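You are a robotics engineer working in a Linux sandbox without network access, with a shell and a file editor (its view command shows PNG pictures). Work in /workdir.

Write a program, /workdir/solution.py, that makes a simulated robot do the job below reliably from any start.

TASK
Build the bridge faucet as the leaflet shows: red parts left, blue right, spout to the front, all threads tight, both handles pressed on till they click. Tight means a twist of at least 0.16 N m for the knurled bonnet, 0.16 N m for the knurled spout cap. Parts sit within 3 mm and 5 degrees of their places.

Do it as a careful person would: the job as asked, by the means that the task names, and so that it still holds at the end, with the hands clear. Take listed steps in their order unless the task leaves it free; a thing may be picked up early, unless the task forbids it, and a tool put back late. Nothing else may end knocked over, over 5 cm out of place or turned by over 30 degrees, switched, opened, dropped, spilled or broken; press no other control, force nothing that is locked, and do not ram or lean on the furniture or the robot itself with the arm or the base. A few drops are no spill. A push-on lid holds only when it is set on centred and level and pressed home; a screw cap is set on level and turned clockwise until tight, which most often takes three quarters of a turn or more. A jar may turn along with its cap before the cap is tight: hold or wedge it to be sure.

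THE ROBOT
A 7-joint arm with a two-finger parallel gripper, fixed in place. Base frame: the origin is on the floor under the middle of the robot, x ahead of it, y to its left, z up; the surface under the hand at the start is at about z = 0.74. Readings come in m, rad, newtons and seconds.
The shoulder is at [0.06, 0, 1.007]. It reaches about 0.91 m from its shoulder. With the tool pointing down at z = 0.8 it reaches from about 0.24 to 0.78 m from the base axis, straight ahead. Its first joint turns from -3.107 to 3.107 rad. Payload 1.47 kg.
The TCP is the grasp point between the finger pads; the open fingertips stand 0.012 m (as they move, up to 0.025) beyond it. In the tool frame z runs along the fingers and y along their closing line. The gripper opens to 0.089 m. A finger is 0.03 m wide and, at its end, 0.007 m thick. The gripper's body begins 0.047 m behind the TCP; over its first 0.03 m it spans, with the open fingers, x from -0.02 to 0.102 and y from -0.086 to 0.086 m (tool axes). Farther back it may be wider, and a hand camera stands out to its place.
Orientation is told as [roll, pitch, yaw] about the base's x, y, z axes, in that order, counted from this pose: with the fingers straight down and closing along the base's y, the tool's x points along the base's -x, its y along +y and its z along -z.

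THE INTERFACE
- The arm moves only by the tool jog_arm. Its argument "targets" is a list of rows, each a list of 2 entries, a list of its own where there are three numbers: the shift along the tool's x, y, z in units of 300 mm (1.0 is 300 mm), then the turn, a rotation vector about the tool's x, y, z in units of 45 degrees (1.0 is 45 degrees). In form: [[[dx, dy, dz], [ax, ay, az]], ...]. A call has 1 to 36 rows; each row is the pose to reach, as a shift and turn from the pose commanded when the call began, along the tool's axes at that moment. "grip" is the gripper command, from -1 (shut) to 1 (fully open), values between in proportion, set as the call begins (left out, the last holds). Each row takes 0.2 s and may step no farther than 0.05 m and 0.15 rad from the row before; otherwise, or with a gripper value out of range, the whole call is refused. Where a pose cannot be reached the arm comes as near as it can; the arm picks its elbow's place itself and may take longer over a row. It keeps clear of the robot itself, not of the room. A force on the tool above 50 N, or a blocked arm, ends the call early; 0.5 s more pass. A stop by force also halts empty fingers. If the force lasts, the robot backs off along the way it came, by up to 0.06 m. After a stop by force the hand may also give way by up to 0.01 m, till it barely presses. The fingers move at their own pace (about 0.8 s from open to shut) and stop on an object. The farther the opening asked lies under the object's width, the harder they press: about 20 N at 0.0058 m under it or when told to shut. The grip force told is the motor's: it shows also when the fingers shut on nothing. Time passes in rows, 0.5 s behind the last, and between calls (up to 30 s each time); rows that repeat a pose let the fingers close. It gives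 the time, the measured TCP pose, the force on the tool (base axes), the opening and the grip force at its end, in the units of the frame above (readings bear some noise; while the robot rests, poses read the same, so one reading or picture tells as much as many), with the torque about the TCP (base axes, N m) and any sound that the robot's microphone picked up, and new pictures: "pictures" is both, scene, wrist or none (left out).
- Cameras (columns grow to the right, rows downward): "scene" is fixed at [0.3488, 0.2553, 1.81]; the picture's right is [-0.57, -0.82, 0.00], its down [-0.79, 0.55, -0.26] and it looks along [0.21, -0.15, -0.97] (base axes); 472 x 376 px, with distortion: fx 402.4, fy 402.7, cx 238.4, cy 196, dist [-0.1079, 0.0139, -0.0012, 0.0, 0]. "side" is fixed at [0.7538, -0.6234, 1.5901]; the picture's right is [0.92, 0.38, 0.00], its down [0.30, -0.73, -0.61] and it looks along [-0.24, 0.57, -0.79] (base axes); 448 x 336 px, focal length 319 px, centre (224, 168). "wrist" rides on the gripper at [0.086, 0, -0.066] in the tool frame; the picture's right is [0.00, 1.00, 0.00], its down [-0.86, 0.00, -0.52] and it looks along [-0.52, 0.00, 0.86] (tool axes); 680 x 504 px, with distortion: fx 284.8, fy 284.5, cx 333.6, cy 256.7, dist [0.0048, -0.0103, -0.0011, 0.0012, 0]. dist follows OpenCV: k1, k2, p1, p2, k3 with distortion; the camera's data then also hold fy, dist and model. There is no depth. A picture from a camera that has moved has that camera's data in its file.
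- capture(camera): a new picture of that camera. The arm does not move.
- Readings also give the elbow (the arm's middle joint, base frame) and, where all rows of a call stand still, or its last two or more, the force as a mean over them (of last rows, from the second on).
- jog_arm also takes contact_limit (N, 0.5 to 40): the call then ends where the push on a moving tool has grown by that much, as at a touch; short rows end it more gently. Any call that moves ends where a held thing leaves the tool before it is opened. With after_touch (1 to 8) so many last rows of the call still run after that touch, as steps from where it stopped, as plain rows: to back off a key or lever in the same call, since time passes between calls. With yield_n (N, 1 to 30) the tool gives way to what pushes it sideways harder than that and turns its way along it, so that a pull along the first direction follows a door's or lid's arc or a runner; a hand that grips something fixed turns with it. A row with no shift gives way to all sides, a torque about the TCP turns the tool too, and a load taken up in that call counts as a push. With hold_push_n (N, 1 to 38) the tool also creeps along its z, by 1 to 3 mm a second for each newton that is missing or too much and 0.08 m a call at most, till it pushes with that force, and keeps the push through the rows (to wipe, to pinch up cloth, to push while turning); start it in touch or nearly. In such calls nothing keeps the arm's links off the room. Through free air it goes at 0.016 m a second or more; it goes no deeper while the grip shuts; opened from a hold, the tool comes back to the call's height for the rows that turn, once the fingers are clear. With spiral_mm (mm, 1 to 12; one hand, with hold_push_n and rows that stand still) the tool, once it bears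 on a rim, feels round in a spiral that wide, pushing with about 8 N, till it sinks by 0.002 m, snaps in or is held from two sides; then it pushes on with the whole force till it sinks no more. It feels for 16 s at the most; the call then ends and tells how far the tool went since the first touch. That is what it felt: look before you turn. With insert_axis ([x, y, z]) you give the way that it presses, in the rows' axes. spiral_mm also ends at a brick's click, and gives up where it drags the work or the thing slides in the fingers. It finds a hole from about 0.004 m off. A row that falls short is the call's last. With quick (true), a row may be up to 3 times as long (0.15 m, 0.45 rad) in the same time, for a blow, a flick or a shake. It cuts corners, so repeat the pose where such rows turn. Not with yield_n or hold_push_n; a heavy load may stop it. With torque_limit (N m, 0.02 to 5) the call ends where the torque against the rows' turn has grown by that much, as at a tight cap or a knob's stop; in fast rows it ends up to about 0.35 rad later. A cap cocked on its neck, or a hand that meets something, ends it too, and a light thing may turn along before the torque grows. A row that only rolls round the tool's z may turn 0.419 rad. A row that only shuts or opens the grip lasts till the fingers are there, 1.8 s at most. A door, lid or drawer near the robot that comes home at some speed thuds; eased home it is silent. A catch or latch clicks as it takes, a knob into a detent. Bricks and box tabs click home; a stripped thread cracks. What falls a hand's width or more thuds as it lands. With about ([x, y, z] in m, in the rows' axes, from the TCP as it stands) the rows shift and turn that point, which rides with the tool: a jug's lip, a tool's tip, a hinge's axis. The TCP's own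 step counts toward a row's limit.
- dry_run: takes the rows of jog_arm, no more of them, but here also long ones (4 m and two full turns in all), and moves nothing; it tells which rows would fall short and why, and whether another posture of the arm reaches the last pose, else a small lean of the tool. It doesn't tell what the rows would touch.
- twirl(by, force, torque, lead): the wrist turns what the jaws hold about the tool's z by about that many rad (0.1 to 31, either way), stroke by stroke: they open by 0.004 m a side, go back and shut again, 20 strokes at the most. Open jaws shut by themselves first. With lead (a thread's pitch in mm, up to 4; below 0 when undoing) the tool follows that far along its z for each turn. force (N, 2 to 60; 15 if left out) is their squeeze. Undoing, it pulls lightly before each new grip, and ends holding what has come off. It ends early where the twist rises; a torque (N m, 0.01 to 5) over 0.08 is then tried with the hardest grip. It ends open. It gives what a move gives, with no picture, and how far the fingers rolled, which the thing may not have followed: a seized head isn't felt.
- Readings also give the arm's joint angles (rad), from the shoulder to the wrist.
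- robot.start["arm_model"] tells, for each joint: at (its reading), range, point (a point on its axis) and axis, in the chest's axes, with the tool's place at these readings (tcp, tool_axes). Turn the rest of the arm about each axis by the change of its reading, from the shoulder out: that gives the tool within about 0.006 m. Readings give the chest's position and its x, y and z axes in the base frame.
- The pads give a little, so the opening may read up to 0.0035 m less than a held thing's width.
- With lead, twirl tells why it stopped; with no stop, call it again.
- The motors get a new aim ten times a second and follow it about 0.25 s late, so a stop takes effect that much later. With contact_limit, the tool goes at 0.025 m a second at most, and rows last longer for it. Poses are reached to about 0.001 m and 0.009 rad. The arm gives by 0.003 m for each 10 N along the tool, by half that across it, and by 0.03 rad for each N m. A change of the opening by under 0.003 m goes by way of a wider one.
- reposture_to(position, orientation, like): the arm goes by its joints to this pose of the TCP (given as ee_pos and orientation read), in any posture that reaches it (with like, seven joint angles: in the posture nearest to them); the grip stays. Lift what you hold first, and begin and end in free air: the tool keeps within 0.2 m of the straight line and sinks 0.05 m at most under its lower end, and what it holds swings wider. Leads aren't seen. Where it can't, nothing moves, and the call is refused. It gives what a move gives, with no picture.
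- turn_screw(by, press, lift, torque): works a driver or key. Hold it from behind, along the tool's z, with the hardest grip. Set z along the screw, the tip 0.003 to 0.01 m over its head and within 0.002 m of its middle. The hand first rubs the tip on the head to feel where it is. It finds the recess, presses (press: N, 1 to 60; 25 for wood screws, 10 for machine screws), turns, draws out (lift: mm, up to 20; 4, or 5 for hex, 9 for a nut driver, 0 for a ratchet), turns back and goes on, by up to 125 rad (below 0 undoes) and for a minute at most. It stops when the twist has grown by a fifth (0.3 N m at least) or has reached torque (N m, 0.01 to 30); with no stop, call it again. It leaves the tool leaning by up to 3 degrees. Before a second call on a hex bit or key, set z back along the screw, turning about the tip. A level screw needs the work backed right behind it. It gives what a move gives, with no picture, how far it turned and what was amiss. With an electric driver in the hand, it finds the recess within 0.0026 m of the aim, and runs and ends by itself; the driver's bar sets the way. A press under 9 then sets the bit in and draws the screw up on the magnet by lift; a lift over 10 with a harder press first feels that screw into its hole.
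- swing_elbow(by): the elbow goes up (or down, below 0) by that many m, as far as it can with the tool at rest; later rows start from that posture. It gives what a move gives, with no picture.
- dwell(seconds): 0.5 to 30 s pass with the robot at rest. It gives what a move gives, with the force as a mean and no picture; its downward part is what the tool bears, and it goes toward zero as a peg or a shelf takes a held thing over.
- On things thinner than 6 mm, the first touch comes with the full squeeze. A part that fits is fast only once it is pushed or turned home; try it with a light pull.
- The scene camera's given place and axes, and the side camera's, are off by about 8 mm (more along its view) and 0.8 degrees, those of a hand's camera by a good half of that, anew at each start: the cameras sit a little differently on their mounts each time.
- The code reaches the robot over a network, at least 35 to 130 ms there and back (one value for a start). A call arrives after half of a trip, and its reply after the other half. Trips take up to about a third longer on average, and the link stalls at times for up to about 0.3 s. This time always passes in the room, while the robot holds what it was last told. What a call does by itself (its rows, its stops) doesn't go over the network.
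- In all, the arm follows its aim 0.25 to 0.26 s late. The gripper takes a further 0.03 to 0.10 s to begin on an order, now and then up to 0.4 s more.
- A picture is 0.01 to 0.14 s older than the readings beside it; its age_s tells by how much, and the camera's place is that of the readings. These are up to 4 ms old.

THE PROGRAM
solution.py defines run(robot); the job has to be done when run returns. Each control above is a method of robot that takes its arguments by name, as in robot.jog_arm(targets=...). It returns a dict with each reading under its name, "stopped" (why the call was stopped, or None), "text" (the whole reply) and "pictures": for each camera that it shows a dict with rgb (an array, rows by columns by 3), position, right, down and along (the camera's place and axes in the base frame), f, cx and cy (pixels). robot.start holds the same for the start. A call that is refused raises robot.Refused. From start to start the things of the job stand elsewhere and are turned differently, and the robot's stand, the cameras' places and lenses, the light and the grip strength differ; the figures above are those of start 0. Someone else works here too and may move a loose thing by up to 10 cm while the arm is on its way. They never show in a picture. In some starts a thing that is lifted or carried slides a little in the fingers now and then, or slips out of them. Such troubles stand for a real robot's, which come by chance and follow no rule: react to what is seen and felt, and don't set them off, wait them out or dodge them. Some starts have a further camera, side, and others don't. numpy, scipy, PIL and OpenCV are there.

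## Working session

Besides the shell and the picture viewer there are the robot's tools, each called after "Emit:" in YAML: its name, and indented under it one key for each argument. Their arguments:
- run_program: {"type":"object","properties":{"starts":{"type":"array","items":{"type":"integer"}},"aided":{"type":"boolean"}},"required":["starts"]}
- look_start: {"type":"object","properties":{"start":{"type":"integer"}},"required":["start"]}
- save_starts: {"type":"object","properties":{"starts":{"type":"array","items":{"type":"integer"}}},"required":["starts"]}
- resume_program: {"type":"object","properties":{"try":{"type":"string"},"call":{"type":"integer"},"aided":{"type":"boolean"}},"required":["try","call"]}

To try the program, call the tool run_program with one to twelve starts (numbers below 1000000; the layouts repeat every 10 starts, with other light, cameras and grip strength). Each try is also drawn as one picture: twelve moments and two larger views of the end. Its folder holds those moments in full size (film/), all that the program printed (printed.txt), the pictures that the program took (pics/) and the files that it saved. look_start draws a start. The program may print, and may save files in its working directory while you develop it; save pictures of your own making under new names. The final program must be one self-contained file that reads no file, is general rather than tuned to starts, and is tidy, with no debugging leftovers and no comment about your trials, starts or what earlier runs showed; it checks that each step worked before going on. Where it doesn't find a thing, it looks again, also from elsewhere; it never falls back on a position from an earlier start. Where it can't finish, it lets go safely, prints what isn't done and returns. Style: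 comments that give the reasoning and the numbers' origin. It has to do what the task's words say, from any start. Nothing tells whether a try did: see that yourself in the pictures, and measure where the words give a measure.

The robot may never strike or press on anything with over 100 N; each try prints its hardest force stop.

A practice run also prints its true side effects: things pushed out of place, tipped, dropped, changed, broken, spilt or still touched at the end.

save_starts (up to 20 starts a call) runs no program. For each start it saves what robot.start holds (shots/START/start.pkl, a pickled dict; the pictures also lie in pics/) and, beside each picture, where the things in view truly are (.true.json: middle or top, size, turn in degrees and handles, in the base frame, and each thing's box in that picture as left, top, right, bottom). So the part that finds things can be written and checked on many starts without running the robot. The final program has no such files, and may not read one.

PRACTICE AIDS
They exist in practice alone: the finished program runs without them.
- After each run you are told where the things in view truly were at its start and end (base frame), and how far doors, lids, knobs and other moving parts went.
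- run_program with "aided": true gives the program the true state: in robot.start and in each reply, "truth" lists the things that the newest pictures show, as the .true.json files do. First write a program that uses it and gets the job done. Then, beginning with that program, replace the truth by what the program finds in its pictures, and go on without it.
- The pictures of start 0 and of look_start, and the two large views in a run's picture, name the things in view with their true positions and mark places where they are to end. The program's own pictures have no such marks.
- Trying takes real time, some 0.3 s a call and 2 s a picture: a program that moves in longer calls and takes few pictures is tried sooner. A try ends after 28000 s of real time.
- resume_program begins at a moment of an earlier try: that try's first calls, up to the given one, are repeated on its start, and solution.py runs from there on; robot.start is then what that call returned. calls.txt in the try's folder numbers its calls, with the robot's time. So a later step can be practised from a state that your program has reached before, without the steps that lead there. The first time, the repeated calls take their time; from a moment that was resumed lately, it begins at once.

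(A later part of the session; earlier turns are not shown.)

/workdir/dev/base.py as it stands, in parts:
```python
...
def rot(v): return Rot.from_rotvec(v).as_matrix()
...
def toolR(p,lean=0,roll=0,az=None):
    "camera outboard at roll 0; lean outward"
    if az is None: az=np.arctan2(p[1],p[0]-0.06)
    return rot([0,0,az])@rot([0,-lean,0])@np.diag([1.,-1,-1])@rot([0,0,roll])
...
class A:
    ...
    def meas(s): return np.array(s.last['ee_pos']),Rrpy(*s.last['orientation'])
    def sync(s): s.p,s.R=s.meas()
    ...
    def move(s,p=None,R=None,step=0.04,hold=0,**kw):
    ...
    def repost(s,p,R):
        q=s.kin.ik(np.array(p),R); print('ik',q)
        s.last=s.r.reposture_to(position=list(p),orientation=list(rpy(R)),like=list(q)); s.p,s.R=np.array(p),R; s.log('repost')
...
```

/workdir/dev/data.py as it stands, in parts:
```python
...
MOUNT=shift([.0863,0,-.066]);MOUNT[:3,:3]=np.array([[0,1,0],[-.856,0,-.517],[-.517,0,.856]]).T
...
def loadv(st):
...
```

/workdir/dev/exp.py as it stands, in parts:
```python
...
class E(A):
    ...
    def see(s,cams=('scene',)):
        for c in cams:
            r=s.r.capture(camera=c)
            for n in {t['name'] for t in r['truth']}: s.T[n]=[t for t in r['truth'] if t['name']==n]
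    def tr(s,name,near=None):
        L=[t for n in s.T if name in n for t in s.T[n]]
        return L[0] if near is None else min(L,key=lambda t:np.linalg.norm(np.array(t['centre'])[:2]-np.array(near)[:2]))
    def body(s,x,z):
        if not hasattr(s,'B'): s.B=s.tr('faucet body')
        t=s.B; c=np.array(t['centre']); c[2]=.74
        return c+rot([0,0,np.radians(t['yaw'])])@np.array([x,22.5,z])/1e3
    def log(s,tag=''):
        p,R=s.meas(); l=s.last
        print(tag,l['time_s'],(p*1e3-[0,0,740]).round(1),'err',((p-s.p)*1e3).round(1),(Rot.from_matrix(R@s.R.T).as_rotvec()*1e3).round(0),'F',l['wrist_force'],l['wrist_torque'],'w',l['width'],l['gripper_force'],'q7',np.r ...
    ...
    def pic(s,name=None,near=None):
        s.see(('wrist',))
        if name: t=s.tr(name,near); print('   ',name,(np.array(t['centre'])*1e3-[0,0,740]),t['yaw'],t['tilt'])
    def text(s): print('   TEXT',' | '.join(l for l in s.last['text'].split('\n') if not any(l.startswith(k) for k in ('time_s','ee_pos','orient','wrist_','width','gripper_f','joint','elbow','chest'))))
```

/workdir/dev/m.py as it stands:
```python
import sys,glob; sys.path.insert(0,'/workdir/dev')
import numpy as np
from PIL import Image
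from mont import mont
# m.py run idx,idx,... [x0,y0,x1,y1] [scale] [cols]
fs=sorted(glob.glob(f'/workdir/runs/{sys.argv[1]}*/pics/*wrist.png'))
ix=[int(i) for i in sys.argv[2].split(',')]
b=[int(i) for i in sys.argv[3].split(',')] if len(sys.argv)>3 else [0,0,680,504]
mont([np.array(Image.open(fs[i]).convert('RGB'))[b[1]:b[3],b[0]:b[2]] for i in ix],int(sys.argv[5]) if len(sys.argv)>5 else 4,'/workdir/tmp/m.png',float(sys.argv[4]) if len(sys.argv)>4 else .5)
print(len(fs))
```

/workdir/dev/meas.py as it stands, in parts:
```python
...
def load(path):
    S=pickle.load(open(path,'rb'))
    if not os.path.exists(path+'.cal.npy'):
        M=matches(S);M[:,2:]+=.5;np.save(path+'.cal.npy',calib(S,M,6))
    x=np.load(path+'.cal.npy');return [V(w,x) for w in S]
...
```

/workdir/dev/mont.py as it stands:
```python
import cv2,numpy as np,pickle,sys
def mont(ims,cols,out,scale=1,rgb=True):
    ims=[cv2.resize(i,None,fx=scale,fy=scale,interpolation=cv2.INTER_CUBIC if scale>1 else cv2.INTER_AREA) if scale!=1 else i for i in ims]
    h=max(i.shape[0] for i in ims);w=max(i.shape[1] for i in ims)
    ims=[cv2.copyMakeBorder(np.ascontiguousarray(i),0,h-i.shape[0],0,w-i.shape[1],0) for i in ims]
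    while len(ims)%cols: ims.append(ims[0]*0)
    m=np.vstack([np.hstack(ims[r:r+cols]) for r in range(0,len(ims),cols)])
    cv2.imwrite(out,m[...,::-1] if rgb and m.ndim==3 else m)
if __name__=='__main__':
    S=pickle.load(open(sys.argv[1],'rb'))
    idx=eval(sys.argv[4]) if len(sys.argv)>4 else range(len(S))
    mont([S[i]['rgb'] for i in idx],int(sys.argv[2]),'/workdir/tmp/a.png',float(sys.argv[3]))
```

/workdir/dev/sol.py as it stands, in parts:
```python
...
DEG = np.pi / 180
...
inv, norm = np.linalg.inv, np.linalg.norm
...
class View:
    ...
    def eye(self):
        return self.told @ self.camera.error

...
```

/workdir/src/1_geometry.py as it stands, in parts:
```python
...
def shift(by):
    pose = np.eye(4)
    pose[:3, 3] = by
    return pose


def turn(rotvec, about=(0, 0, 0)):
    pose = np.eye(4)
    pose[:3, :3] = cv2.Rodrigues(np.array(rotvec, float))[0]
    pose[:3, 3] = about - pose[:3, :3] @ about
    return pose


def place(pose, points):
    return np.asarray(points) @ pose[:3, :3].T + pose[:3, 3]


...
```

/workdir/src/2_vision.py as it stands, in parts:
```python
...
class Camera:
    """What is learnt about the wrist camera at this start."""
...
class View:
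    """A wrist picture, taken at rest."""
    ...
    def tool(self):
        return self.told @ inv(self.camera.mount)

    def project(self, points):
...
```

Emit:
resume_program:
  try: "009_start1"
  call: 129
  aided: true

```text
start 1: the program ran to its end; ended at 317 s after 37 calls; force stops 0; side effects: faucet spout is still touched; picture: runs/010_start1/film.png
truly, at the start (base frame, m): faucet body on its granite slab middle [0.483, -0.075, 0.829], turned -3.0 degrees; red cartridge middle [0.707, -0.282, 0.791], turned -99.0 degrees; blue cartridge middle [0.725, 0.229, 0.791], turned -87.0 degrees; porcelain collar middle [0.636, 0.29, 0.761], turned -26.0 degrees; swan neck spout middle [0.516, -0.303, 0.815], turned -9.0 degrees; knurled bonnet middle [0.546, 0.421, 0.763], turned 129.0 degrees; hot handle middle [0.662, 0.17, 0.769], turned -100.0 degrees; knurled bonnet middle [0.656, -0.289, 0.771], turned -78.0 degrees; cold handle middle [0.61, -0.382, 0.769], turned -99.0 degrees; knurled spout cap middle [0.516, 0.124, 0.758], turned -88.0 degrees; collar board middle [0.612, 0.283, 0.753], turned -87.0 degrees
truly, at the end (base frame, m): faucet body on its granite slab middle [0.483, -0.075, 0.829], turned -3.0 degrees; red cartridge middle [0.385, -0.048, 0.874], turned -80.0 degrees; blue cartridge middle [0.584, -0.059, 0.874], turned -108.0 degrees; porcelain collar middle [0.484, -0.053, 0.859], turned -90.0 degrees; swan neck spout middle [0.48, -0.12, 0.966], turned -3.0 degrees; knurled bonnet middle [0.546, 0.421, 0.763], turned 129.0 degrees; hot handle middle [0.662, 0.17, 0.769], turned -100.0 degrees; knurled bonnet middle [0.584, -0.059, 0.864], turned -59.0 degrees; cold handle middle [0.61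, -0.382, 0.769], turned -99.0 degrees; knurled spout cap middle [0.516, 0.124, 0.758], turned -88.0 degrees; spout board middle [0.589, -0.323, 0.764], turned -99.0 degrees
.3 -300.8  309.6] err [-0.1 -0.4 -0.4] [0. 2. 4.] F [0.2, 0.0, 0.6] [0.01, -0.01, 0.01] w 0.0491 0.1 q7 -2.02  
move 280.6 [ 517.2 -301.6  169.2] err [ 0.8 -1.2  0.1] [ 0. -0.  2.] F [0.1, 0.5, 0.1] [-0.03, 0.05, -0.03] w 0.0401 0.0 q7 -2.03  
settled 283.8 [ 516.4 -299.7   99.7] err [-0.8 -0.9  0.5] [ 2. -0.  2.] F [0.4, 1.5, 0.4] [0.01, 0.02, 0.02] w 0.0401 0.0 q7 -2.04  
    swan [ 516. -303.   75.] -9.0 2
move 285.7 [ 516.5 -299.7   99.7] err [-0.7 -0.9  0.5] [ 1.  1. -0.] F [-0.1, 0.2, 0.2] [0.03, -0.02, -0.04] w 0.0181 23.9 q7 -2.04  {'mean force': [-0.07, -0.01, 0.27]}
    swan [ 516. -303.   75.] -10.0 2
move 287.1 [ 516.3 -299.    99.7] err [-0.5 -1.  -1.6] [ 3. -2. -3.] F [-0.6, 0.0, -2.9] [0.05, 0.0, -0.04] w 0.0181 24.2 q7 -2.0  {'mean force': [0.39, -0.6, -2.03]}
    swan [ 516. -303.   75.] -10.0 2
move 289.0 [ 516.8 -297.9  112.3] err [ 0.   0.1 -1. ] [ 3. -2. -3.] F [-0.3, -0.5, -2.4] [0.04, 0.0, -0.01] w 0.0181 23.9 q7 -2.0  {'mean force': [-0.36, -0.04, -3.05]}
move 290.8 [ 516.6 -297.9  125.4] err [-0.2  0.1  0.1] [ 3. -2. -3.] F [0.9, -0.4, -3.1] [0.01, -0.01, -0.03] w 0.0181 23.8 q7 -2.0  {'mean force': [-0.15, -0.15, -2.96]}
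move 292.6 [ 516.7 -298.4  137. ] err [-0.1 -0.4 -0.3] [ 3. -2. -3.] F [0.3, 0.5, -3.3] [0.03, 0.0, 0.0] w 0.0181 23.9 q7 -2.0  {'mean force': [-0.24, 0.34, -2.41]}
move 294.4 [ 516.9 -298.   149.5] err [ 0.1 -0.   0.2] [ 3. -2. -3.] F [0.3, 1.0, -3.5] [0.03, 0.0, 0.04] w 0.0181 23.7 q7 -2.0  {'mean force': [-0.14, 0.19, -2.96]}
move 296.6 [ 515.7 -300.5  308.3] err [-0.7 -0.1 -1.7] [ 3. -2. -3.] F [0.3, 0.0, -2.5] [0.04, 0.03, -0.01] w 0.0181 23.4 q7 -2.0  {'mean force': [-0.34, 0.39, -2.24]}
    swan [ 515. -304.  284.] -10.0 1
torque tool [-0.0131  0.0324  0.    ] [-0.003 -0.074 -3.002]
move 309.6 [ 480.8 -113.7  310. ] err [-0.1  0.7 -1. ] [ 3. -0.  2.] F [-0.5, 0.6, -2.6] [0.0, 0.04, -0.03] w 0.0181 24.1 q7 -1.8  
settled 312.8 [ 480.9 -114.6  270.7] err [ 0.6  1.  -0.5] [2. 4. 4.] F [0.0, 0.1, -2.8] [0.08, 0.03, 0.01] w 0.0181 23.7 q7 -1.8  
    swan [ 480. -119.  246.] -4.0 1
sleeve err [-0.7496 -1.0589 -1.    ]
move 315.3 [ 480.7 -115.3  250.4] err [ 0.4  0.3 49.2] [2. 6. 4.] F [0.1, -0.7, -3.1] [0.0, -0.03, 0.02] w 0.0181 23.9 q7 -1.8 stopped in row 9: the force on the tool changed by as much as was aske 
    swan [ 480. -119.  226.] -3.0 4
move 316.9 [ 480.8 -115.6  250.5] err [ 0.1 -0.3  0.1] [-0. -2. -0.] F [0.5, -0.2, -3.3] [0.04, -0.02, 0.04] w 0.0181 23.8 q7 -1.8  {'mean force': [0.1, -0.17, -2.9]}
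```

```bash
cd /workdir && head -16 runs/010_start1/printed.txt | cut -c1-190;  python3 dev/m.py 010 -6,-4,-3,-1 170,130,500,500 1
```

```text
ik [-0.0004 -0.7986 -0.      2.3101  0.0001  1.6299 -0.0003]
repost 275.8 [300.2   0.3 359.5] err [ 0.2  0.3 -0.5] [ 0. -4.  2.] F [-0.6, -0.1, -0.3] [0.01, 0.02, 0.0] w 0.0491 0.0 q7 -0.0  
[ 0.5266 -0.2362  0.7543]
ik [-0.5948  0.2507 -0.0012  1.4859  0.0324  1.4199 -2.0146]
repost 279.1 [ 516.3 -300.8  309.6] err [-0.1 -0.4 -0.4] [0. 2. 4.] F [0.2, 0.0, 0.6] [0.01, -0.01, 0.01] w 0.0491 0.1 q7 -2.02  
move 280.6 [ 517.2 -301.6  169.2] err [ 0.8 -1.2  0.1] [ 0. -0.  2.] F [0.1, 0.5, 0.1] [-0.03, 0.05, -0.03] w 0.0401 0.0 q7 -2.03  
settled 283.8 [ 516.4 -299.7   99.7] err [-0.8 -0.9  0.5] [ 2. -0.  2.] F [0.4, 1.5, 0.4] [0.01, 0.02, 0.02] w 0.0401 0.0 q7 -2.04  
    swan [ 516. -303.   75.] -9.0 2
move 285.7 [ 516.5 -299.7   99.7] err [-0.7 -0.9  0.5] [ 1.  1. -0.] F [-0.1, 0.2, 0.2] [0.03, -0.02, -0.04] w 0.0181 23.9 q7 -2.04  {'mean force': [-0.07, -0.01, 0.27]}
    swan [ 516. -303.   75.] -10.0 2
move 287.1 [ 516.3 -299.    99.7] err [-0.5 -1.  -1.6] [ 3. -2. -3.] F [-0.6, 0.0, -2.9] [0.05, 0.0, -0.04] w 0.0181 24.2 q7 -2.0  {'mean force': [0.39, -0.6, -2.03]}
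    swan [ 516. -303.   75.] -10.0 2
move 289.0 [ 516.8 -297.9  112.3] err [ 0.   0.1 -1. ] [ 3. -2. -3.] F [-0.3, -0.5, -2.4] [0.04, 0.0, -0.01] w 0.0181 23.9 q7 -2.0  {'mean force': [-0.36, -0.04, -3.05]}
move 290.8 [ 516.6 -297.9  125.4] err [-0.2  0.1  0.1] [ 3. -2. -3.] F [0.9, -0.4, -3.1] [0.01, -0.01, -0.03] w 0.0181 23.8 q7 -2.0  {'mean force': [-0.15, -0.15, -2.96]}
move 292.6 [ 516.7 -298.4  137. ] err [-0.1 -0.4 -0.3] [ 3. -2. -3.] F [0.3, 0.5, -3.3] [0.03, 0.0, 0.0] w 0.0181 23.9 q7 -2.0  {'mean force': [-0.24, 0.34, -2.41]}
move 294.4 [ 516.9 -298.   149.5] err [ 0.1 -0.   0.2] [ 3. -2. -3.] F [0.3, 1.0, -3.5] [0.03, 0.0, 0.04] w 0.0181 23.7 q7 -2.0  {'mean force': [-0.14, 0.19, -2.96]}
7
```

View /workdir/tmp/m.png

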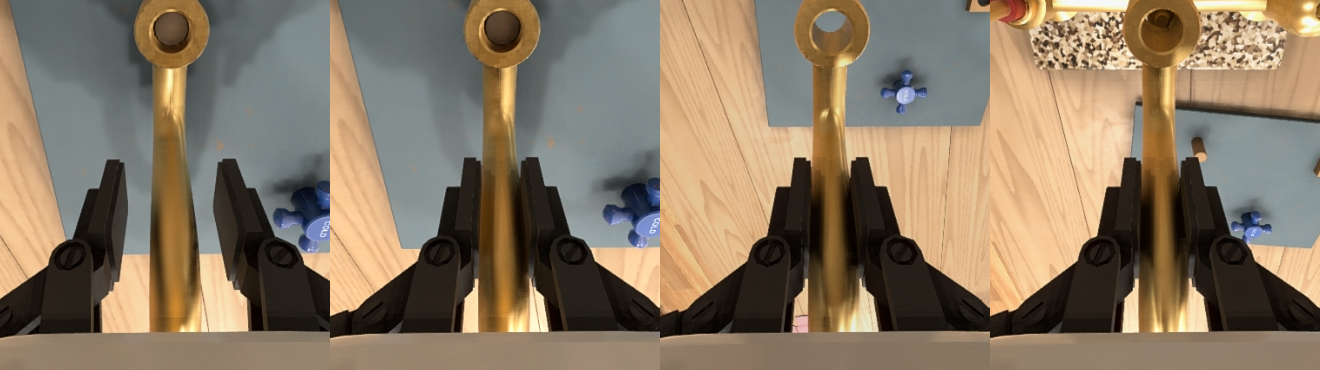

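```bash
cd /workdir && grep -n "312.8" runs/010_start1/calls.txt; cat > tmp/chk.py <<'E'
import sys; sys.path.insert(0,'/workdir/dev')
from data import *
from base import rpy
for st in (3,8,5):
    S=pickle.load(open(f'runs/006_start{st}/shots.pkl','rb'));V,T=loadv(st)
    R=Rotation.from_matrix([s['tool'][1] for s in S]);C=Rotation.from_matrix([v.tool[:3,:3] for v in V])
    f=lambda x:(C.inv()*Rotation.from_rotvec(x[:3])*R*Rotation.from_rotvec(x[3:])).as_rotvec().ravel()
    r=least_squares(f,np.zeros(6));print((r.x*1e3).round(2),r.fun.std()*1e3)
E
python3 tmp/chk.py
cat > solution.py <<'E'
import sys; sys.path.insert(0,'/workdir/dev')
from exp import *
def run(robot):
    a=E(robot); p0,R0_=a.meas(); a.log=lambda t='':None
    def e(p,R):
        pm,Rm=a.meas(); return f"{((pm-p)*1e3).round(1)} {(Rot.from_matrix(Rm@R.T).as_rotvec()*1e3).round(0)}"
    for k,d in enumerate(([.03,.02,.03],[0,0,.01],[.15,-.1,.05])):
        p=p0+d; R=R0_; a.move(p,R,hold=1); print('integrator',e(p,R))
        for i in range(7):
            pm,Rm=a.meas(); a.move(a.p+p-pm,R@Rm.T@a.R if i<2 else a.R,hold=k%2); print('  ',e(p,R))
        a.move(hold=4); print('  wait',e(p,R))
    p=p0+[0,0,.03]; a.move(p+[0,0,.02],R); a.move(p,R)
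    for i in range(14):
        pm,Rm=a.meas(); c=p-pm; c[2]=-.002; p=p+[0,0,-.002]; a.move(a.p+c); print(' descending',e(p,R))
E
```

```text
162:162 312.8 s jog_arm
[ 0.39  0.67  0.23 -0.14 -0.37 -1.11] 0.6196358236728254
[-2.5   1.26  1.1  -0.24 -0.15  0.41] 0.6130681941110764
[ 0.41 -0.32  2.08 -0.08 -0.18  0.31] 0.5473890991389967
```

Emit:
resume_program:
  try: "010_start1"
  call: 162
  aided: true

```text
start 1: the program ran to its end; ended at 355 s after 44 calls; force stops 0; side effects: faucet spout is still touched; picture: runs/011_start1/film.png
truly, at the start (base frame, m): faucet body on its granite slab middle [0.483, -0.075, 0.829], turned -3.0 degrees; red cartridge middle [0.707, -0.282, 0.791], turned -99.0 degrees; blue cartridge middle [0.725, 0.229, 0.791], turned -87.0 degrees; porcelain collar middle [0.636, 0.29, 0.761], turned -26.0 degrees; swan neck spout middle [0.516, -0.303, 0.815], turned -9.0 degrees; knurled bonnet middle [0.546, 0.421, 0.763], turned 129.0 degrees; hot handle middle [0.662, 0.17, 0.769], turned -100.0 degrees; knurled bonnet middle [0.656, -0.289, 0.771], turned -78.0 degrees; cold handle middle [0.61, -0.382, 0.769], turned -99.0 degrees; knurled spout cap middle [0.516, 0.124, 0.758], turned -88.0 degrees; collar board middle [0.612, 0.283, 0.753], turned -87.0 degrees
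truly, at the end (base frame, m): faucet body on its granite slab middle [0.483, -0.075, 0.829], turned -3.0 degrees; red cartridge middle [0.385, -0.048, 0.874], turned -80.0 degrees; blue cartridge middle [0.584, -0.059, 0.874], turned -108.0 degrees; porcelain collar middle [0.484, -0.053, 0.859], turned -90.0 degrees; swan neck spout middle [0.48, -0.119, 0.989], turned -4.0 degrees; knurled bonnet middle [0.546, 0.421, 0.763], turned 129.0 degrees; hot handle middle [0.662, 0.17, 0.769], turned -100.0 degrees; knurled bonnet middle [0.584, -0.059, 0.864], turned -59.0 degrees; cold handle middle [0.61, -0.382, 0.769], turned -99.0 degrees; knurled spout cap middle [0.516, 0.124, 0.758], turned -88.0 degrees; spout board middle [0.589, -0.323, 0.764], turned -99.0 degrees
integrator [ 0.  -0.4 -0.1] [-5. -4. -4.]
   [0.2 0.5 0.5] [ 3. -0. -4.]
   [-0.6 -1.  -0.9] [5. 2. 5.]
   [0.4 0.6 1. ] [ 5. -0.  5.]
   [-0.1 -1.   0. ] [ 5. -0.  3.]
   [-0.8  0.2  0.3] [ 5. -0.  5.]
   [ 0.5 -0.1  0.1] [-2. -2.  3.]
   [ 0.6 -0.1 -0.3] [-2. -2.  3.]
  wait [ 0.6 -0.1 -0.3] [-2. -2.  3.]
integrator [-1.5 -1.8  0. ] [ 1. -7. -2.]
   [ 0.  -0.3  0.1] [-2.  2. -2.]
   [ 0.  -0.3  0.2] [-2.  2. -2.]
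   [0.3 1.  0.1] [-2.  2. -2.]
   [0.7 0.1 0.3] [-2.  2. -2.]
   [-0.2 -0.3  0.2] [-2.  2. -2.]
   [-0.2 -0.3  0.1] [-2.  2. -2.]
   [ 0.4  1.  -0.9] [-2.  2. -2.]
  wait [ 0.4  1.  -0.8] [-2.  2. -2.]
integrator [-1.  -1.   2.2] [-2. -5. -2.]
   [ 0.1 -0.5  0. ] [-2. -5. -2.]
   [ 0.2  0.3 -1. ] [ 3.  7. -2.]
   [-0.6 -1.   0. ] [ 3.  7. -2.]
   [ 0.4  0.2 -0.2] [ 3.  7. -2.]
   [-0.7 -0.1 -0.1] [ 3.  7. -2.]
   [ 0.5  0.4 -0.1] [ 3.  7. -2.]
   [-0.7 -0.2 -0.2] [ 3.  7. -2.]
  wait [-0.6 -0.1 -0.2] [ 3.  7. -2.]
 descending [-0.2  0.4  0. ] [ 2. -4. -4.]
 descending [-0.2  0.1  0.9] [ 2. -4. -4.]
 descending [0.5 0.  0.1] [ 2. -4. -4.]
 descending [-0.3  0.1  0.2] [ 2. -2. -4.]
 descending [ 0.4  0.  -0.5] [ 2. -4. -4.]
 descending [-0.1  0.  -0.2] [ 2. -4. -4.]
 descending [-0.2  1.1  0.5] [ 2. -4. -4.]
 descending [-0.4 -0.9  0.2] [ 2. -4. -4.]
 descending [0.4 0.5 1. ] [-0. -4. -4.]
 descending [-0.3 -1.   1.1] [ 2. -4. -4.]
 descending [0.5 0.6 0.7] [ 2. -4. -4.]
 descending [-0.5 -0.9  0.4] [ 2. -4. -4.]
 descending [0.7 2.2 0.1] [ 2. -4. -4.]
 descending [-1.  -1.   0.3] [ 2. -4. -4.]
```

```bash
cd /workdir && cat > solution.py <<'E'
import sys; sys.path.insert(0,'/workdir/dev')
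from exp import *
def run(robot):
    a=E(robot); p0,R=a.meas(); a.log=lambda t='':None; q0=np.array(a.last['joint angles'])
    def e():
        pm,Rm=a.meas(); print(((a.p-p0)*1e3).round(1),((pm-p0)*1e3).round(1),(Rot.from_matrix(Rm@R.T).as_rotvec()*1e3).round(0).astype(int),((a.last['joint angles']-q0)*1e3).round(1))
    for d in [[0,.0003,0]]*12+[[0,-.0003,0]]*12+[[0,0,.0005]]*12+[[0,0,-.0005]]*12:
        a.move(a.p+d); e()
E
```

```text
(no output)
```

Emit:
resume_program:
  try: "010_start1"
  call: 162
  aided: true

```text
start 1: the program ran to its end; ended at 352 s after 49 calls; force stops 0; side effects: faucet spout is still touched; picture: runs/012_start1/film.png
truly, at the start (base frame, m): faucet body on its granite slab middle [0.483, -0.075, 0.829], turned -3.0 degrees; red cartridge middle [0.707, -0.282, 0.791], turned -99.0 degrees; blue cartridge middle [0.725, 0.229, 0.791], turned -87.0 degrees; porcelain collar middle [0.636, 0.29, 0.761], turned -26.0 degrees; swan neck spout middle [0.516, -0.303, 0.815], turned -9.0 degrees; knurled bonnet middle [0.546, 0.421, 0.763], turned 129.0 degrees; hot handle middle [0.662, 0.17, 0.769], turned -100.0 degrees; knurled bonnet middle [0.656, -0.289, 0.771], turned -78.0 degrees; cold handle middle [0.61, -0.382, 0.769], turned -99.0 degrees; knurled spout cap middle [0.516, 0.124, 0.758], turned -88.0 degrees; collar board middle [0.612, 0.283, 0.753], turned -87.0 degrees
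truly, at the end (base frame, m): faucet body on its granite slab middle [0.483, -0.075, 0.829], turned -3.0 degrees; red cartridge middle [0.385, -0.048, 0.874], turned -80.0 degrees; blue cartridge middle [0.584, -0.059, 0.874], turned -108.0 degrees; porcelain collar middle [0.484, -0.053, 0.859], turned -90.0 degrees; swan neck spout middle [0.48, -0.119, 0.986], turned -4.0 degrees; knurled bonnet middle [0.546, 0.421, 0.763], turned 129.0 degrees; hot handle middle [0.662, 0.17, 0.769], turned -100.0 degrees; knurled bonnet middle [0.584, -0.059, 0.864], turned -59.0 degrees; cold handle middle [0.61, -0.382, 0.769], turned -99.0 degrees; knurled spout cap middle [0.516, 0.124, 0.758], turned -88.0 degrees; spout board middle [0.589, -0.323, 0.764], turned -99.0 degrees
.  3.3 0. ] [-0.4  2.4  0.2] [0 0 0] [ 3. -3.  2.  3.  2.  2.  6.]
[0. 3. 0.] [-0.4  2.4  0.2] [0 0 0] [ 3. -1.  2.  3.  2.  2.  6.]
[0.  2.7 0. ] [0.1 1.3 0.3] [0 0 0] [1. 0. 2. 2. 2. 2. 4.]
[0.  2.4 0. ] [0.  1.4 0.3] [0 0 0] [1. 0. 2. 2. 2. 2. 4.]
[0.  2.1 0. ] [0.  1.4 0.3] [0 0 0] [1. 0. 2. 2. 2. 2. 4.]
[0.  1.8 0. ] [-1.1  1.   0.3] [0 0 0] [ 1. -3.  0.  3.  2.  2.  2.]
[0.  1.5 0. ] [-1.   1.1  0.2] [0 0 0] [ 1. -3.  0.  3.  2.  2.  2.]
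[0.  1.2 0. ] [-0.9  0.1  0.1] [0 2 0] [ 1. -1.  0.  2.  2.  2.  0.]
[0.  0.9 0. ] [-0.9  0.3  0.1] [0 0 0] [ 1. -1.  0.  2.  2.  2.  0.]
[0.  0.6 0. ] [-0.3 -0.8  0.3] [0 0 0] [ 0.  0. -2.  0.  0.  2. -1.]
[0.  0.3 0. ] [-0.4 -0.7  0.3] [0 0 0] [ 0.  0. -2.  0.  0.  2. -1.]
[0. 0. 0.] [-0.3 -0.7  0.3] [0 0 0] [ 0.  0. -2.  0.  0.  2. -1.]
[0.  0.  0.5] [-0.3 -0.7  0.3] [0 0 0] [ 0.  0. -2.  0.  0.  2. -1.]
[0. 0. 1.] [-0.8 -2.2  0.3] [ 0  0 -2] [-2.  0. -4.  0.  0.  2. -3.]
[0.  0.  1.5] [-0.1 -1.5  1.7] [0 0 0] [ 0.  2. -4. -5.  0.  7. -3.]
[0. 0. 2.] [-0.2 -1.5  1.5] [0 0 0] [ 0.  2. -4. -5.  0.  6. -3.]
[0.  0.  2.5] [-0.4 -1.4  2.9] [0 0 0] [ 0.  0. -4. -7.  0.  9. -3.]
[0. 0. 3.] [-0.4 -1.4  2.9] [0 0 0] [ 0.  0. -4. -7.  0.  9. -3.]
[0.  0.  3.5] [-0.4 -1.5  3.9] [0 0 0] [  0.   0.  -4. -10.   0.  13.  -3.]
[0. 0. 4.] [-0.4 -1.5  3.8] [0 0 0] [  0.   0.  -4. -10.   0.  13.  -3.]
[0.  0.  4.5] [-0.3 -1.5  5. ] [0 0 0] [  0.  -1.  -4. -12.   0.  16.  -3.]
[0. 0. 5.] [-0.3 -1.5  4.9] [0 0 0] [  0.  -1.  -4. -12.   0.  16.  -3.]
[0.  0.  5.5] [-0.3 -1.5  4.9] [0 0 0] [  0.  -1.  -4. -12.   0.  16.  -3.]
[0. 0. 6.] [-0.2 -1.4  6. ] [0 0 0] [  0.  -1.  -4. -16.   0.  18.  -3.]
[0.  0.  5.5] [-0.2 -1.4  5.9] [0 0 0] [  0.  -1.  -4. -14.   0.  18.  -3.]
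[0. 0. 5.] [-0.2 -1.4  5.9] [0 0 0] [  0.  -1.  -4. -14.   0.  18.  -3.]
[0.  0.  4.5] [-0.3 -1.2  5.1] [0 0 0] [  0.  -1.  -4. -12.   0.  16.  -1.]
[0. 0. 4.] [-0.3 -1.2  5.1] [0 0 0] [  0.  -1.  -4. -12.   0.  16.  -1.]
[0.  0.  3.5] [ 0.1 -1.8  3.8] [ 0  2 -2] [  0.   2.  -4. -10.   0.  13.  -3.]
[0. 0. 3.] [ 0.1 -1.6  4. ] [0 0 0] [  0.   0.  -4. -10.   0.  13.  -3.]
[0.  0.  2.5] [-0.3 -0.6  3.1] [0 2 0] [ 1.  0. -4. -7.  0. 11. -1.]
[0. 0. 2.] [-0.3 -0.8  2.1] [0 0 0] [ 1.  0. -4. -5.  0.  7. -1.]
[0.  0.  1.5] [-0.3 -0.7  1.1] [0 0 0] [ 1.  0. -4. -2.  0.  4. -1.]
[0. 0. 1.] [-0.4 -0.7  1.1] [0 0 0] [ 1.  0. -4. -2.  0.  6. -1.]
[0.  0.  0.5] [-0.4 -0.7  1.1] [0 0 0] [ 1.  0. -4. -2.  0.  6. -1.]
[0. 0. 0.] [-0.3 -0.7  0.1] [0 2 0] [ 1.  0. -4.  0.  0.  2.  0.]
```

```bash
cd /workdir && head -12 runs/012_start1/printed.txt
```

```text
[0.  0.3 0. ] [-0.3 -0.1  0.2] [0 0 0] [0. 0. 0. 0. 0. 2. 0.]
[0.  0.6 0. ] [-0.3  0.   0.2] [0 0 0] [0. 0. 0. 0. 0. 2. 0.]
[0.  0.9 0. ] [-0.3  0.   0.2] [0 0 0] [0. 0. 0. 0. 0. 2. 0.]
[0.  1.2 0. ] [-0.3 -0.1  0.2] [0 0 0] [0. 0. 0. 0. 0. 2. 0.]
[0.  1.5 0. ] [-0.3  0.   0.2] [0 0 0] [0. 0. 0. 0. 0. 2. 0.]
[0.  1.8 0. ] [-0.4  0.9  0.3] [0 0 0] [ 1. -1.  2.  2.  2.  2.  2.]
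[0.  2.1 0. ] [0.7 1.4 0. ] [0 2 0] [ 1.  2.  2. -2.  0.  2.  4.]
[0.  2.4 0. ] [-0.3  1.7  0.2] [0 0 0] [ 1. -1.  2.  3.  2.  0.  4.]
[0.  2.7 0. ] [-0.4  2.5  0.2] [0 0 0] [ 3. -3.  2.  3.  2.  2.  6.]
[0. 3. 0.] [-0.4  2.4  0.1] [0 0 0] [ 3. -1.  2.  3.  2.  2.  6.]
[0.  3.3 0. ] [-0.4  2.4  0.1] [0 0 0] [ 3. -1.  2.  3.  2.  2.  6.]
[0.  3.6 0. ] [-0.4  2.4  0.2] [0 0 0] [ 3. -3.  2.  3.  2.  2.  6.]
```

```bash
cd /workdir
cat >> dev/exp.py <<'E'
    def servo(s,p,R=None,tol=.0004):
        R=s.R if R is None else R; lg=s.log; s.log=lambda t='':None
        s.move(p,R)
        for i in range(12):
            pm,Rm=s.meas()
            if np.linalg.norm((p-pm)[:2])<tol: break
            s.move(s.p+.7*(p-pm))
        s.log=lg; print('servo',i,((pm-p)*1e3).round(1))
E
cat > solution.py <<'E'
import sys; sys.path.insert(0,'/workdir/dev')
from exp import *
def run(robot):
    a=E(robot); a.see(('scene','wrist')); name='swan'
    G=np.array([[0,1,0],[1,0,0],[0,0,-1.]]).T; gp=np.array([0,-.062,.087])
    o=a.body(0,169); Ru=rot([0,0,np.radians(a.B['yaw'])]); t=o+Ru@gp; R=Ru@G
    for d in ([1.2,1.2],[1.2,0],[0,1.5],[2,1.5],[0,0]):
        a.servo(t+np.r_[d,0]/1e3,R); r=a.d(-.008,step=.001,contact_limit=1.5)
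        if not r['stopped']: break
        a.d(.004)
    a.d(-.045,step=.002,contact_limit=2.5); a.text(); a.pic(name); a.move(hold=3)
    a.move(hold=3,hold_push_n=1); a.text(); a.sync(); a.pic(name)
    a.move(grip=-.1,hold=2); a.text(); a.d(.1); a.pic(name)
    p=np.array([.3,0,1.1]); a.repost(p,toolR(p)); a.see(('scene',))
    name='spout cap'
    c=np.array(a.tr(name)['centre']); print(name,c); g=c+[0,0,-.018+.028]
    p=np.r_[g[:2],1.05]; a.repost(p,R)
    a.move(g+[0,0,.05],R,grip=.1); a.servo(g,R); a.pic(name,c); a.move(grip=-1,hold=3)
    a.d(.03,step=.01); a.move(p,hold=3); a.pic(name,c)
    t=a.body(0,178+28+4); a.move(np.r_[t[:2],1.05]); a.servo(t+[.0005,0,0],R); a.pic(name,t)
    a.d(-.02,step=.002,contact_limit=3); a.text(); a.pic(name,t); print(a.tr('swan'))
E
```

```text
(no output)
```

Emit:
resume_program:
  try: "010_start1"
  call: 162
  aided: true

```text
start 1: the program ran to its end; ended at 375 s after 61 calls; force stops 0; side effects: faucet cap is still touched; picture: runs/013_start1/film.png
truly, at the start (base frame, m): faucet body on its granite slab middle [0.483, -0.075, 0.829], turned -3.0 degrees; red cartridge middle [0.707, -0.282, 0.791], turned -99.0 degrees; blue cartridge middle [0.725, 0.229, 0.791], turned -87.0 degrees; porcelain collar middle [0.636, 0.29, 0.761], turned -26.0 degrees; swan neck spout middle [0.516, -0.303, 0.815], turned -9.0 degrees; knurled bonnet middle [0.546, 0.421, 0.763], turned 129.0 degrees; hot handle middle [0.662, 0.17, 0.769], turned -100.0 degrees; knurled bonnet middle [0.656, -0.289, 0.771], turned -78.0 degrees; cold handle middle [0.61, -0.382, 0.769], turned -99.0 degrees; knurled spout cap middle [0.516, 0.124, 0.758], turned -88.0 degrees; collar board middle [0.612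, 0.283, 0.753], turned -87.0 degrees
truly, at the end (base frame, m): faucet body on its granite slab middle [0.483, -0.075, 0.829], turned -3.0 degrees; red cartridge middle [0.385, -0.048, 0.874], turned -80.0 degrees; blue cartridge middle [0.584, -0.059, 0.874], turned -108.0 degrees; porcelain collar middle [0.485, -0.053, 0.859], turned -91.0 degrees; swan neck spout middle [0.447, -0.15, 0.771], turned -46.0 degrees; knurled bonnet middle [0.546, 0.421, 0.763], turned 129.0 degrees; hot handle middle [0.662, 0.17, 0.769], turned -100.0 degrees; knurled bonnet middle [0.584, -0.059, 0.864], turned -59.0 degrees; cold handle middle [0.61, -0.382, 0.769], turned -99.0 degrees; knurled spout cap middle [0.485, -0.053, 0.934], turned -88.0 degrees; spout board middle [0.589, -0.323, 0.764], turned -99.0 degrees; collar board middle [0.612, 0.283, 0.753], turned -87.0 degrees; leaflet middle [0.909, -0.13, 0.873], turned -96.0 degrees
 0.0179 24.0 q7 -1.79  {'mean force': [-0.58, -2.3, -2.42]}
move 350.3 [ 481.4 -114.7  250.4] err [0.3 0.4 0.1] [-0. -2.  0.] F [-0.5, -1.4, -1.7] [-0.08, 0.03, 0.0] w 0.0179 23.7 q7 -1.79  {'mean force': [-0.67, -2.16, -2.01]}
   TEXT mean force: [-0.67, -2.16, -2.01]
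    swan [ 481. -119.  226.] -3.0 5
move 352.0 [ 481.8 -114.2  249.6] err [ 0.4  0.5 -0.8] [ 9.  3. -0.] F [-0.1, 0.5, -0.4] [-0.02, 0.0, 0.01] w 0.0405 0.0 q7 -1.8  {'mean force': [0.01, -0.28, -0.2]}
   TEXT mean force: [0.01, -0.28, -0.2]
move 353.2 [ 482.1 -114.7  348.8] err [ 0.7  0.  -1.6] [ 9.  3. -0.] F [0.6, -0.1, -0.4] [-0.03, 0.01, 0.0] w 0.0405 0.1 q7 -1.79  
    swan [ 447. -150.   31.] -46.0 92
ik [-0.     -0.7993  0.      2.3104  0.0002  1.6303  0.0001]
repost 356.1 [300.2   0.1 359.2] err [ 0.2  0.1 -0.8] [3. 0. 4.] F [0.5, -0.4, 0.1] [0.02, 0.01, -0.02] w 0.0405 0.0 q7 -0.0  
spout cap [0.516 0.124 0.758]
ik [ 0.2655 -0.0245  0.      1.8305  0.0001  1.3355 -1.2528]
repost 358.6 [516.1 124.4 309.8] err [ 0.1  0.4 -0.2] [0. 2. 5.] F [0.5, -0.9, 0.3] [0.03, -0.02, 0.03] w 0.0405 0.0 q7 -1.26  
move 360.4 [513.8 123.5  79.1] err [-2.2 -0.5  1.1] [0. 2. 3.] F [0.0, -0.3, -0.2] [-0.02, -0.01, -0.04] w 0.0492 0.1 q7 -1.25  
servo 3 [-0.3 -0.2 -1.3]
    spout cap [516. 124.  18.] -88.0 0
move 365.8 [516.4 123.9  26.8] err [ 0.1 -1.   0.3] [0. 2. 3.] F [-0.3, 0.8, -0.3] [0.01, 0.03, 0.02] w 0.0296 23.9 q7 -1.25  {'mean force': [-0.54, 0.0, 0.12]}
move 367.1 [515.9 124.   56.3] err [-0.4 -0.9 -0.2] [0. 2. 3.] F [1.1, 0.4, -0.6] [0.03, 0.01, -0.01] w 0.0296 23.7 q7 -1.25  
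move 369.7 [517.5 121.  311.5] err [ 1.5 -3.   1.5] [0. 2. 3.] F [0.6, 0.7, -0.7] [0.0, -0.01, 0.01] w 0.0296 24.0 q7 -1.26  {'mean force': [-0.2, 0.26, -0.78]}
    spout cap [517. 121. 303.] -88.0 0
move 371.5 [484.1 -53.6 310. ] err [-0.1 -1.1  0. ] [0. 2. 3.] F [-0.5, 0.8, -1.0] [-0.04, 0.01, -0.03] w 0.0296 24.2 q7 -1.62  
servo 0 [ 0.1 -0.2  0.3]
    spout cap [485. -53. 201.] -88.0 0
move 374.6 [485.  -52.8 202.5] err [ 0.3 -0.3 12.5] [0. 2. 3.] F [0.4, 0.4, -0.6] [0.0, 0.0, 0.0] w 0.0296 24.2 q7 -1.63 stopped in row 6: the force on the tool changed by as much as was aske 
   TEXT stopped in row 6: the force on the tool changed by as much as was asked; the commanded pose now lies on the row's line, as far along as the tool got
    spout cap [485. -53. 194.] -88.0 0
{'name': 'swan neck spout', 'centre': [0.447, -0.15, 0.771], 'size': [0.032, 0.162, 0.126], 'yaw': -46.0, 'tilt': 92, 'foot_top_z': [0.745, 0.797]}
```

```bash
cd /workdir && python3 dev/m.py 013 -6,-5,-3,-1 170,100,500,500 1
```

```text
9
```

View /workdir/tmp/m.png

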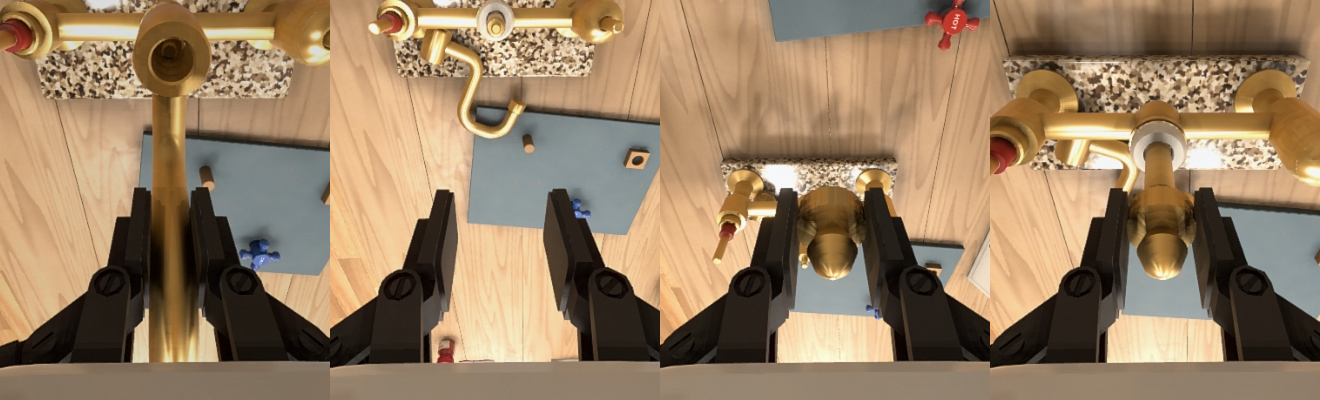

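```bash
cd /workdir && head -19 runs/013_start1/printed.txt | cut -c1-150; python3 - <<'E'
import sys; sys.path.insert(0,'dev')
from data import *
from PIL import Image
import glob
S=pickle.load(open('runs/004_start0/shots.pkl','rb'))
ims=[]
cam=Camera(MOUNT,np.eye(4),np.zeros(2))
B=shift([.670,.083,.74])@turn(Z*126*DEG)@shift([0,.0225,0])
for i in (34,35):
    v=View(S[i],cam,.08);u=v.project(place(B,[0,0,.15])).astype(int);ims.append(cv2.getRectSubPix(v.rgb,(110,150),tuple(map(float,u))))
fs=sorted(glob.glob('runs/010_start1/pics/*wrist.png'))
for i in (-3,-2): ims.append(np.array(Image.open(fs[i]).convert('RGB'))[90:240,280:390])
mont(ims,4,'tmp/m.png',3.4)
E
```

```text
servo 0 [0.1 0.  0.5]
move 315.9 [ 481.4 -114.5  251.5] err [-0.7 -1.3  3.5] [-2. -4. -7.] F [-0.4, 0.4, -2.5] [0.04, 0.0, 0.03] w 0.0179 24.0 q7 -1.79 stopped in row 7: th
move 316.8 [ 481.6 -113.9  255.4] err [ 0.2  0.6 -0.1] [ 0.  2. -0.] F [-1.1, -0.4, -3.4] [0.01, 0.0, -0.01] w 0.0179 24.0 q7 -1.78  
servo 11 [ 1.  -0.2 -0.2]
move 329.7 [ 482.1 -114.4  251. ] err [1.  0.2 2.9] [-3. -2.  2.] F [-0.7, -0.9, -4.0] [-0.02, 0.02, 0.0] w 0.0179 24.2 q7 -1.79 stopped in row 8: the
move 330.5 [ 481.  -114.3  255. ] err [-1.1  0.1  0. ] [ 3. -1. -2.] F [-0.5, -0.2, -2.6] [0.0, 0.01, -0.02] w 0.0179 24.1 q7 -1.8  
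servo 5 [-0.3 -0.1 -0.3]
move 337.5 [ 481.1 -113.5  251.7] err [-0.3 -0.6  3.8] [ 5. -0. -2.] F [0.0, -1.5, -3.2] [-0.11, -0.01, -0.06] w 0.0179 23.9 q7 -1.8 stopped in row 8:
move 338.3 [ 481.  -113.2  255.4] err [-0.1  0.3 -0.3] [ 2. -0.  2.] F [0.0, 0.3, -2.5] [-0.02, 0.0, -0.03] w 0.0179 23.9 q7 -1.8  
servo 0 [-0.2  0.1 -0.5]
move 341.0 [ 482.9 -112.9  252.3] err [-0.   0.   4.3] [-3.  0.  0.] F [0.4, 0.3, -3.3] [-0.03, 0.01, 0.0] w 0.0179 24.3 q7 -1.79 stopped in row 6: th
move 341.8 [ 482.8 -113.   257. ] err [-0.1 -0.1  0.7] [ 1. -0. -0.] F [0.0, -0.4, -2.6] [0.0, 0.06, 0.06] w 0.0179 24.1 q7 -1.79  
servo 0 [-0.1 -0.2  1.2]
move 345.0 [ 481.2 -114.   251.3] err [0.3 0.4 3.3] [-5. -2. -2.] F [1.1, -2.0, -1.3] [-0.1, -0.08, -0.04] w 0.0179 23.6 q7 -1.79 stopped in row 9: th
move 345.8 [ 480.7 -113.5  254.2] err [-0.5  0.5 -1.1] [3. 2. 2.] F [-0.2, 0.0, -2.9] [0.03, 0.0, -0.02] w 0.0179 23.9 q7 -1.79  
move 347.4 [ 481.1 -115.1  250.3] err [-0.1 -1.1 40. ] [0. 4. 2.] F [-0.4, -1.8, -2.8] [-0.06, 0.02, 0.02] w 0.0179 23.9 q7 -1.79 stopped in row 5: th
   TEXT stopped in row 5: the force on the tool changed by as much as was asked; the commanded pose now lies on the row's line, as far along as the to
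    swan [ 481. -119.  226.] -3.0 5
move 348.9 [ 481.4 -114.7  250.4] err [0.3 0.4 0.1] [-0. -2.  0.] F [-0.3, -2.0, -2.3] [-0.13, 0.04, 0.0] w 0.0179 24.0 q7 -1.79  {'mean force': [-0.5
```

View /workdir/tmp/m.png

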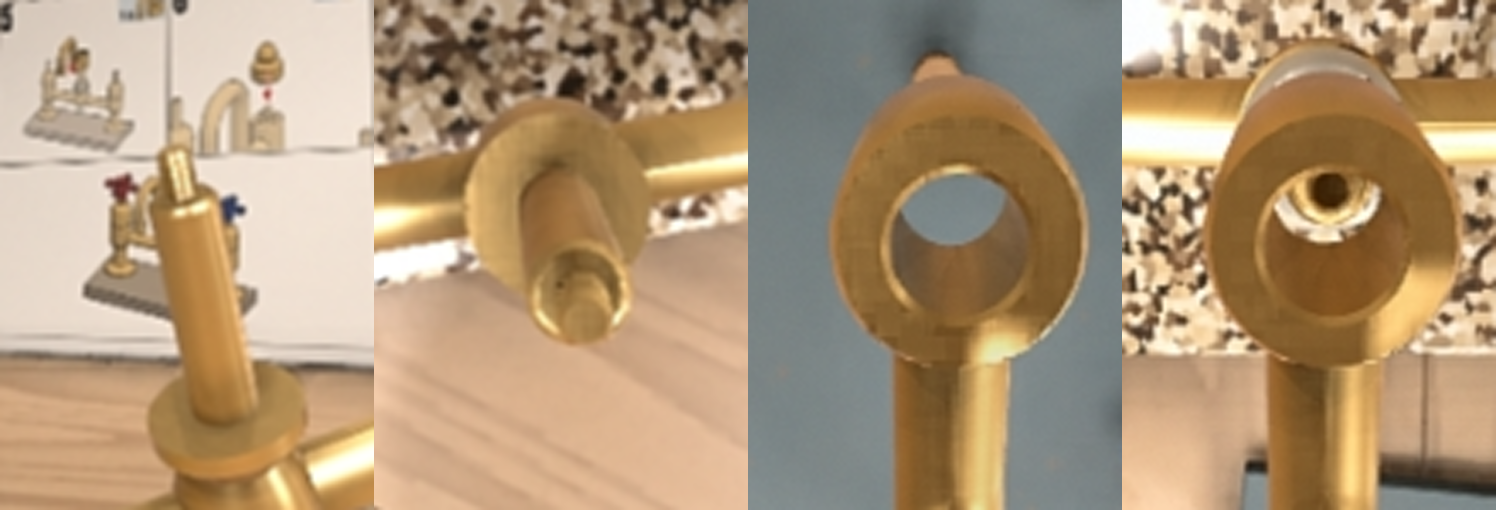

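```bash
cd /workdir && tail -2 runs/013_start1/calls.txt; cat > solution.py <<'E'
import sys; sys.path.insert(0,'/workdir/dev')
from exp import *
def run(robot):
    a=E(robot); a.see(('scene','wrist')); name='spout cap'
    a.move(hold=3,hold_push_n=6); a.sync(); a.pic(name)
    for i in range(6):
        a.last=robot.twirl(by=6.28,force=20,torque=.2,lead=1.5); a.log('twirl'); a.sync(); a.pic(name)
        if a.last['stopped']: break
    a.d(.1)
    p=np.array([.3,0,1.1]); a.repost(p,toolR(p)); a.see(('scene',))
    name='cold'; h=a.tr(name)
    c=np.array(h['centre']); g=c+[0,0,-.015+.03]; R=toolR(g,az=np.radians(h['yaw']+90))
    p=np.r_[g[:2],1.0]; a.repost(p,R)
    a.move(g+[0,0,.05],R,grip=.8); a.servo(g,R); a.pic(name,c); a.move(grip=-1,hold=3)
    a.d(.03,step=.01); a.move(p,hold=3); a.pic(name,c)
    t=a.body(100,172+30+4)+[0,0,0]; R=toolR(t,az=np.radians(a.B['yaw'])); a.move(np.r_[t[:2],1.0],R); a.servo(t,R); a.pic(name,t)
    a.d(-.04,step=.002,contact_limit=3); a.text(); a.pic(name,t)
    for f in (5,10): a.move(hold=5,hold_push_n=f); a.sync(); a.text(); a.pic(name)
    a.move(grip=.8,hold=2); a.d(.04); a.pic(name); a.move(grip=-1,hold=4)
    for f in (3,10,20):
        a.d(-.03,step=.001,contact_limit=f); a.text(); a.pic(name); a.d(.003)
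    a.d(.05); a.pic(name)
E
```

```text
222 374.6 s jog_arm
223 374.8 s capture
```

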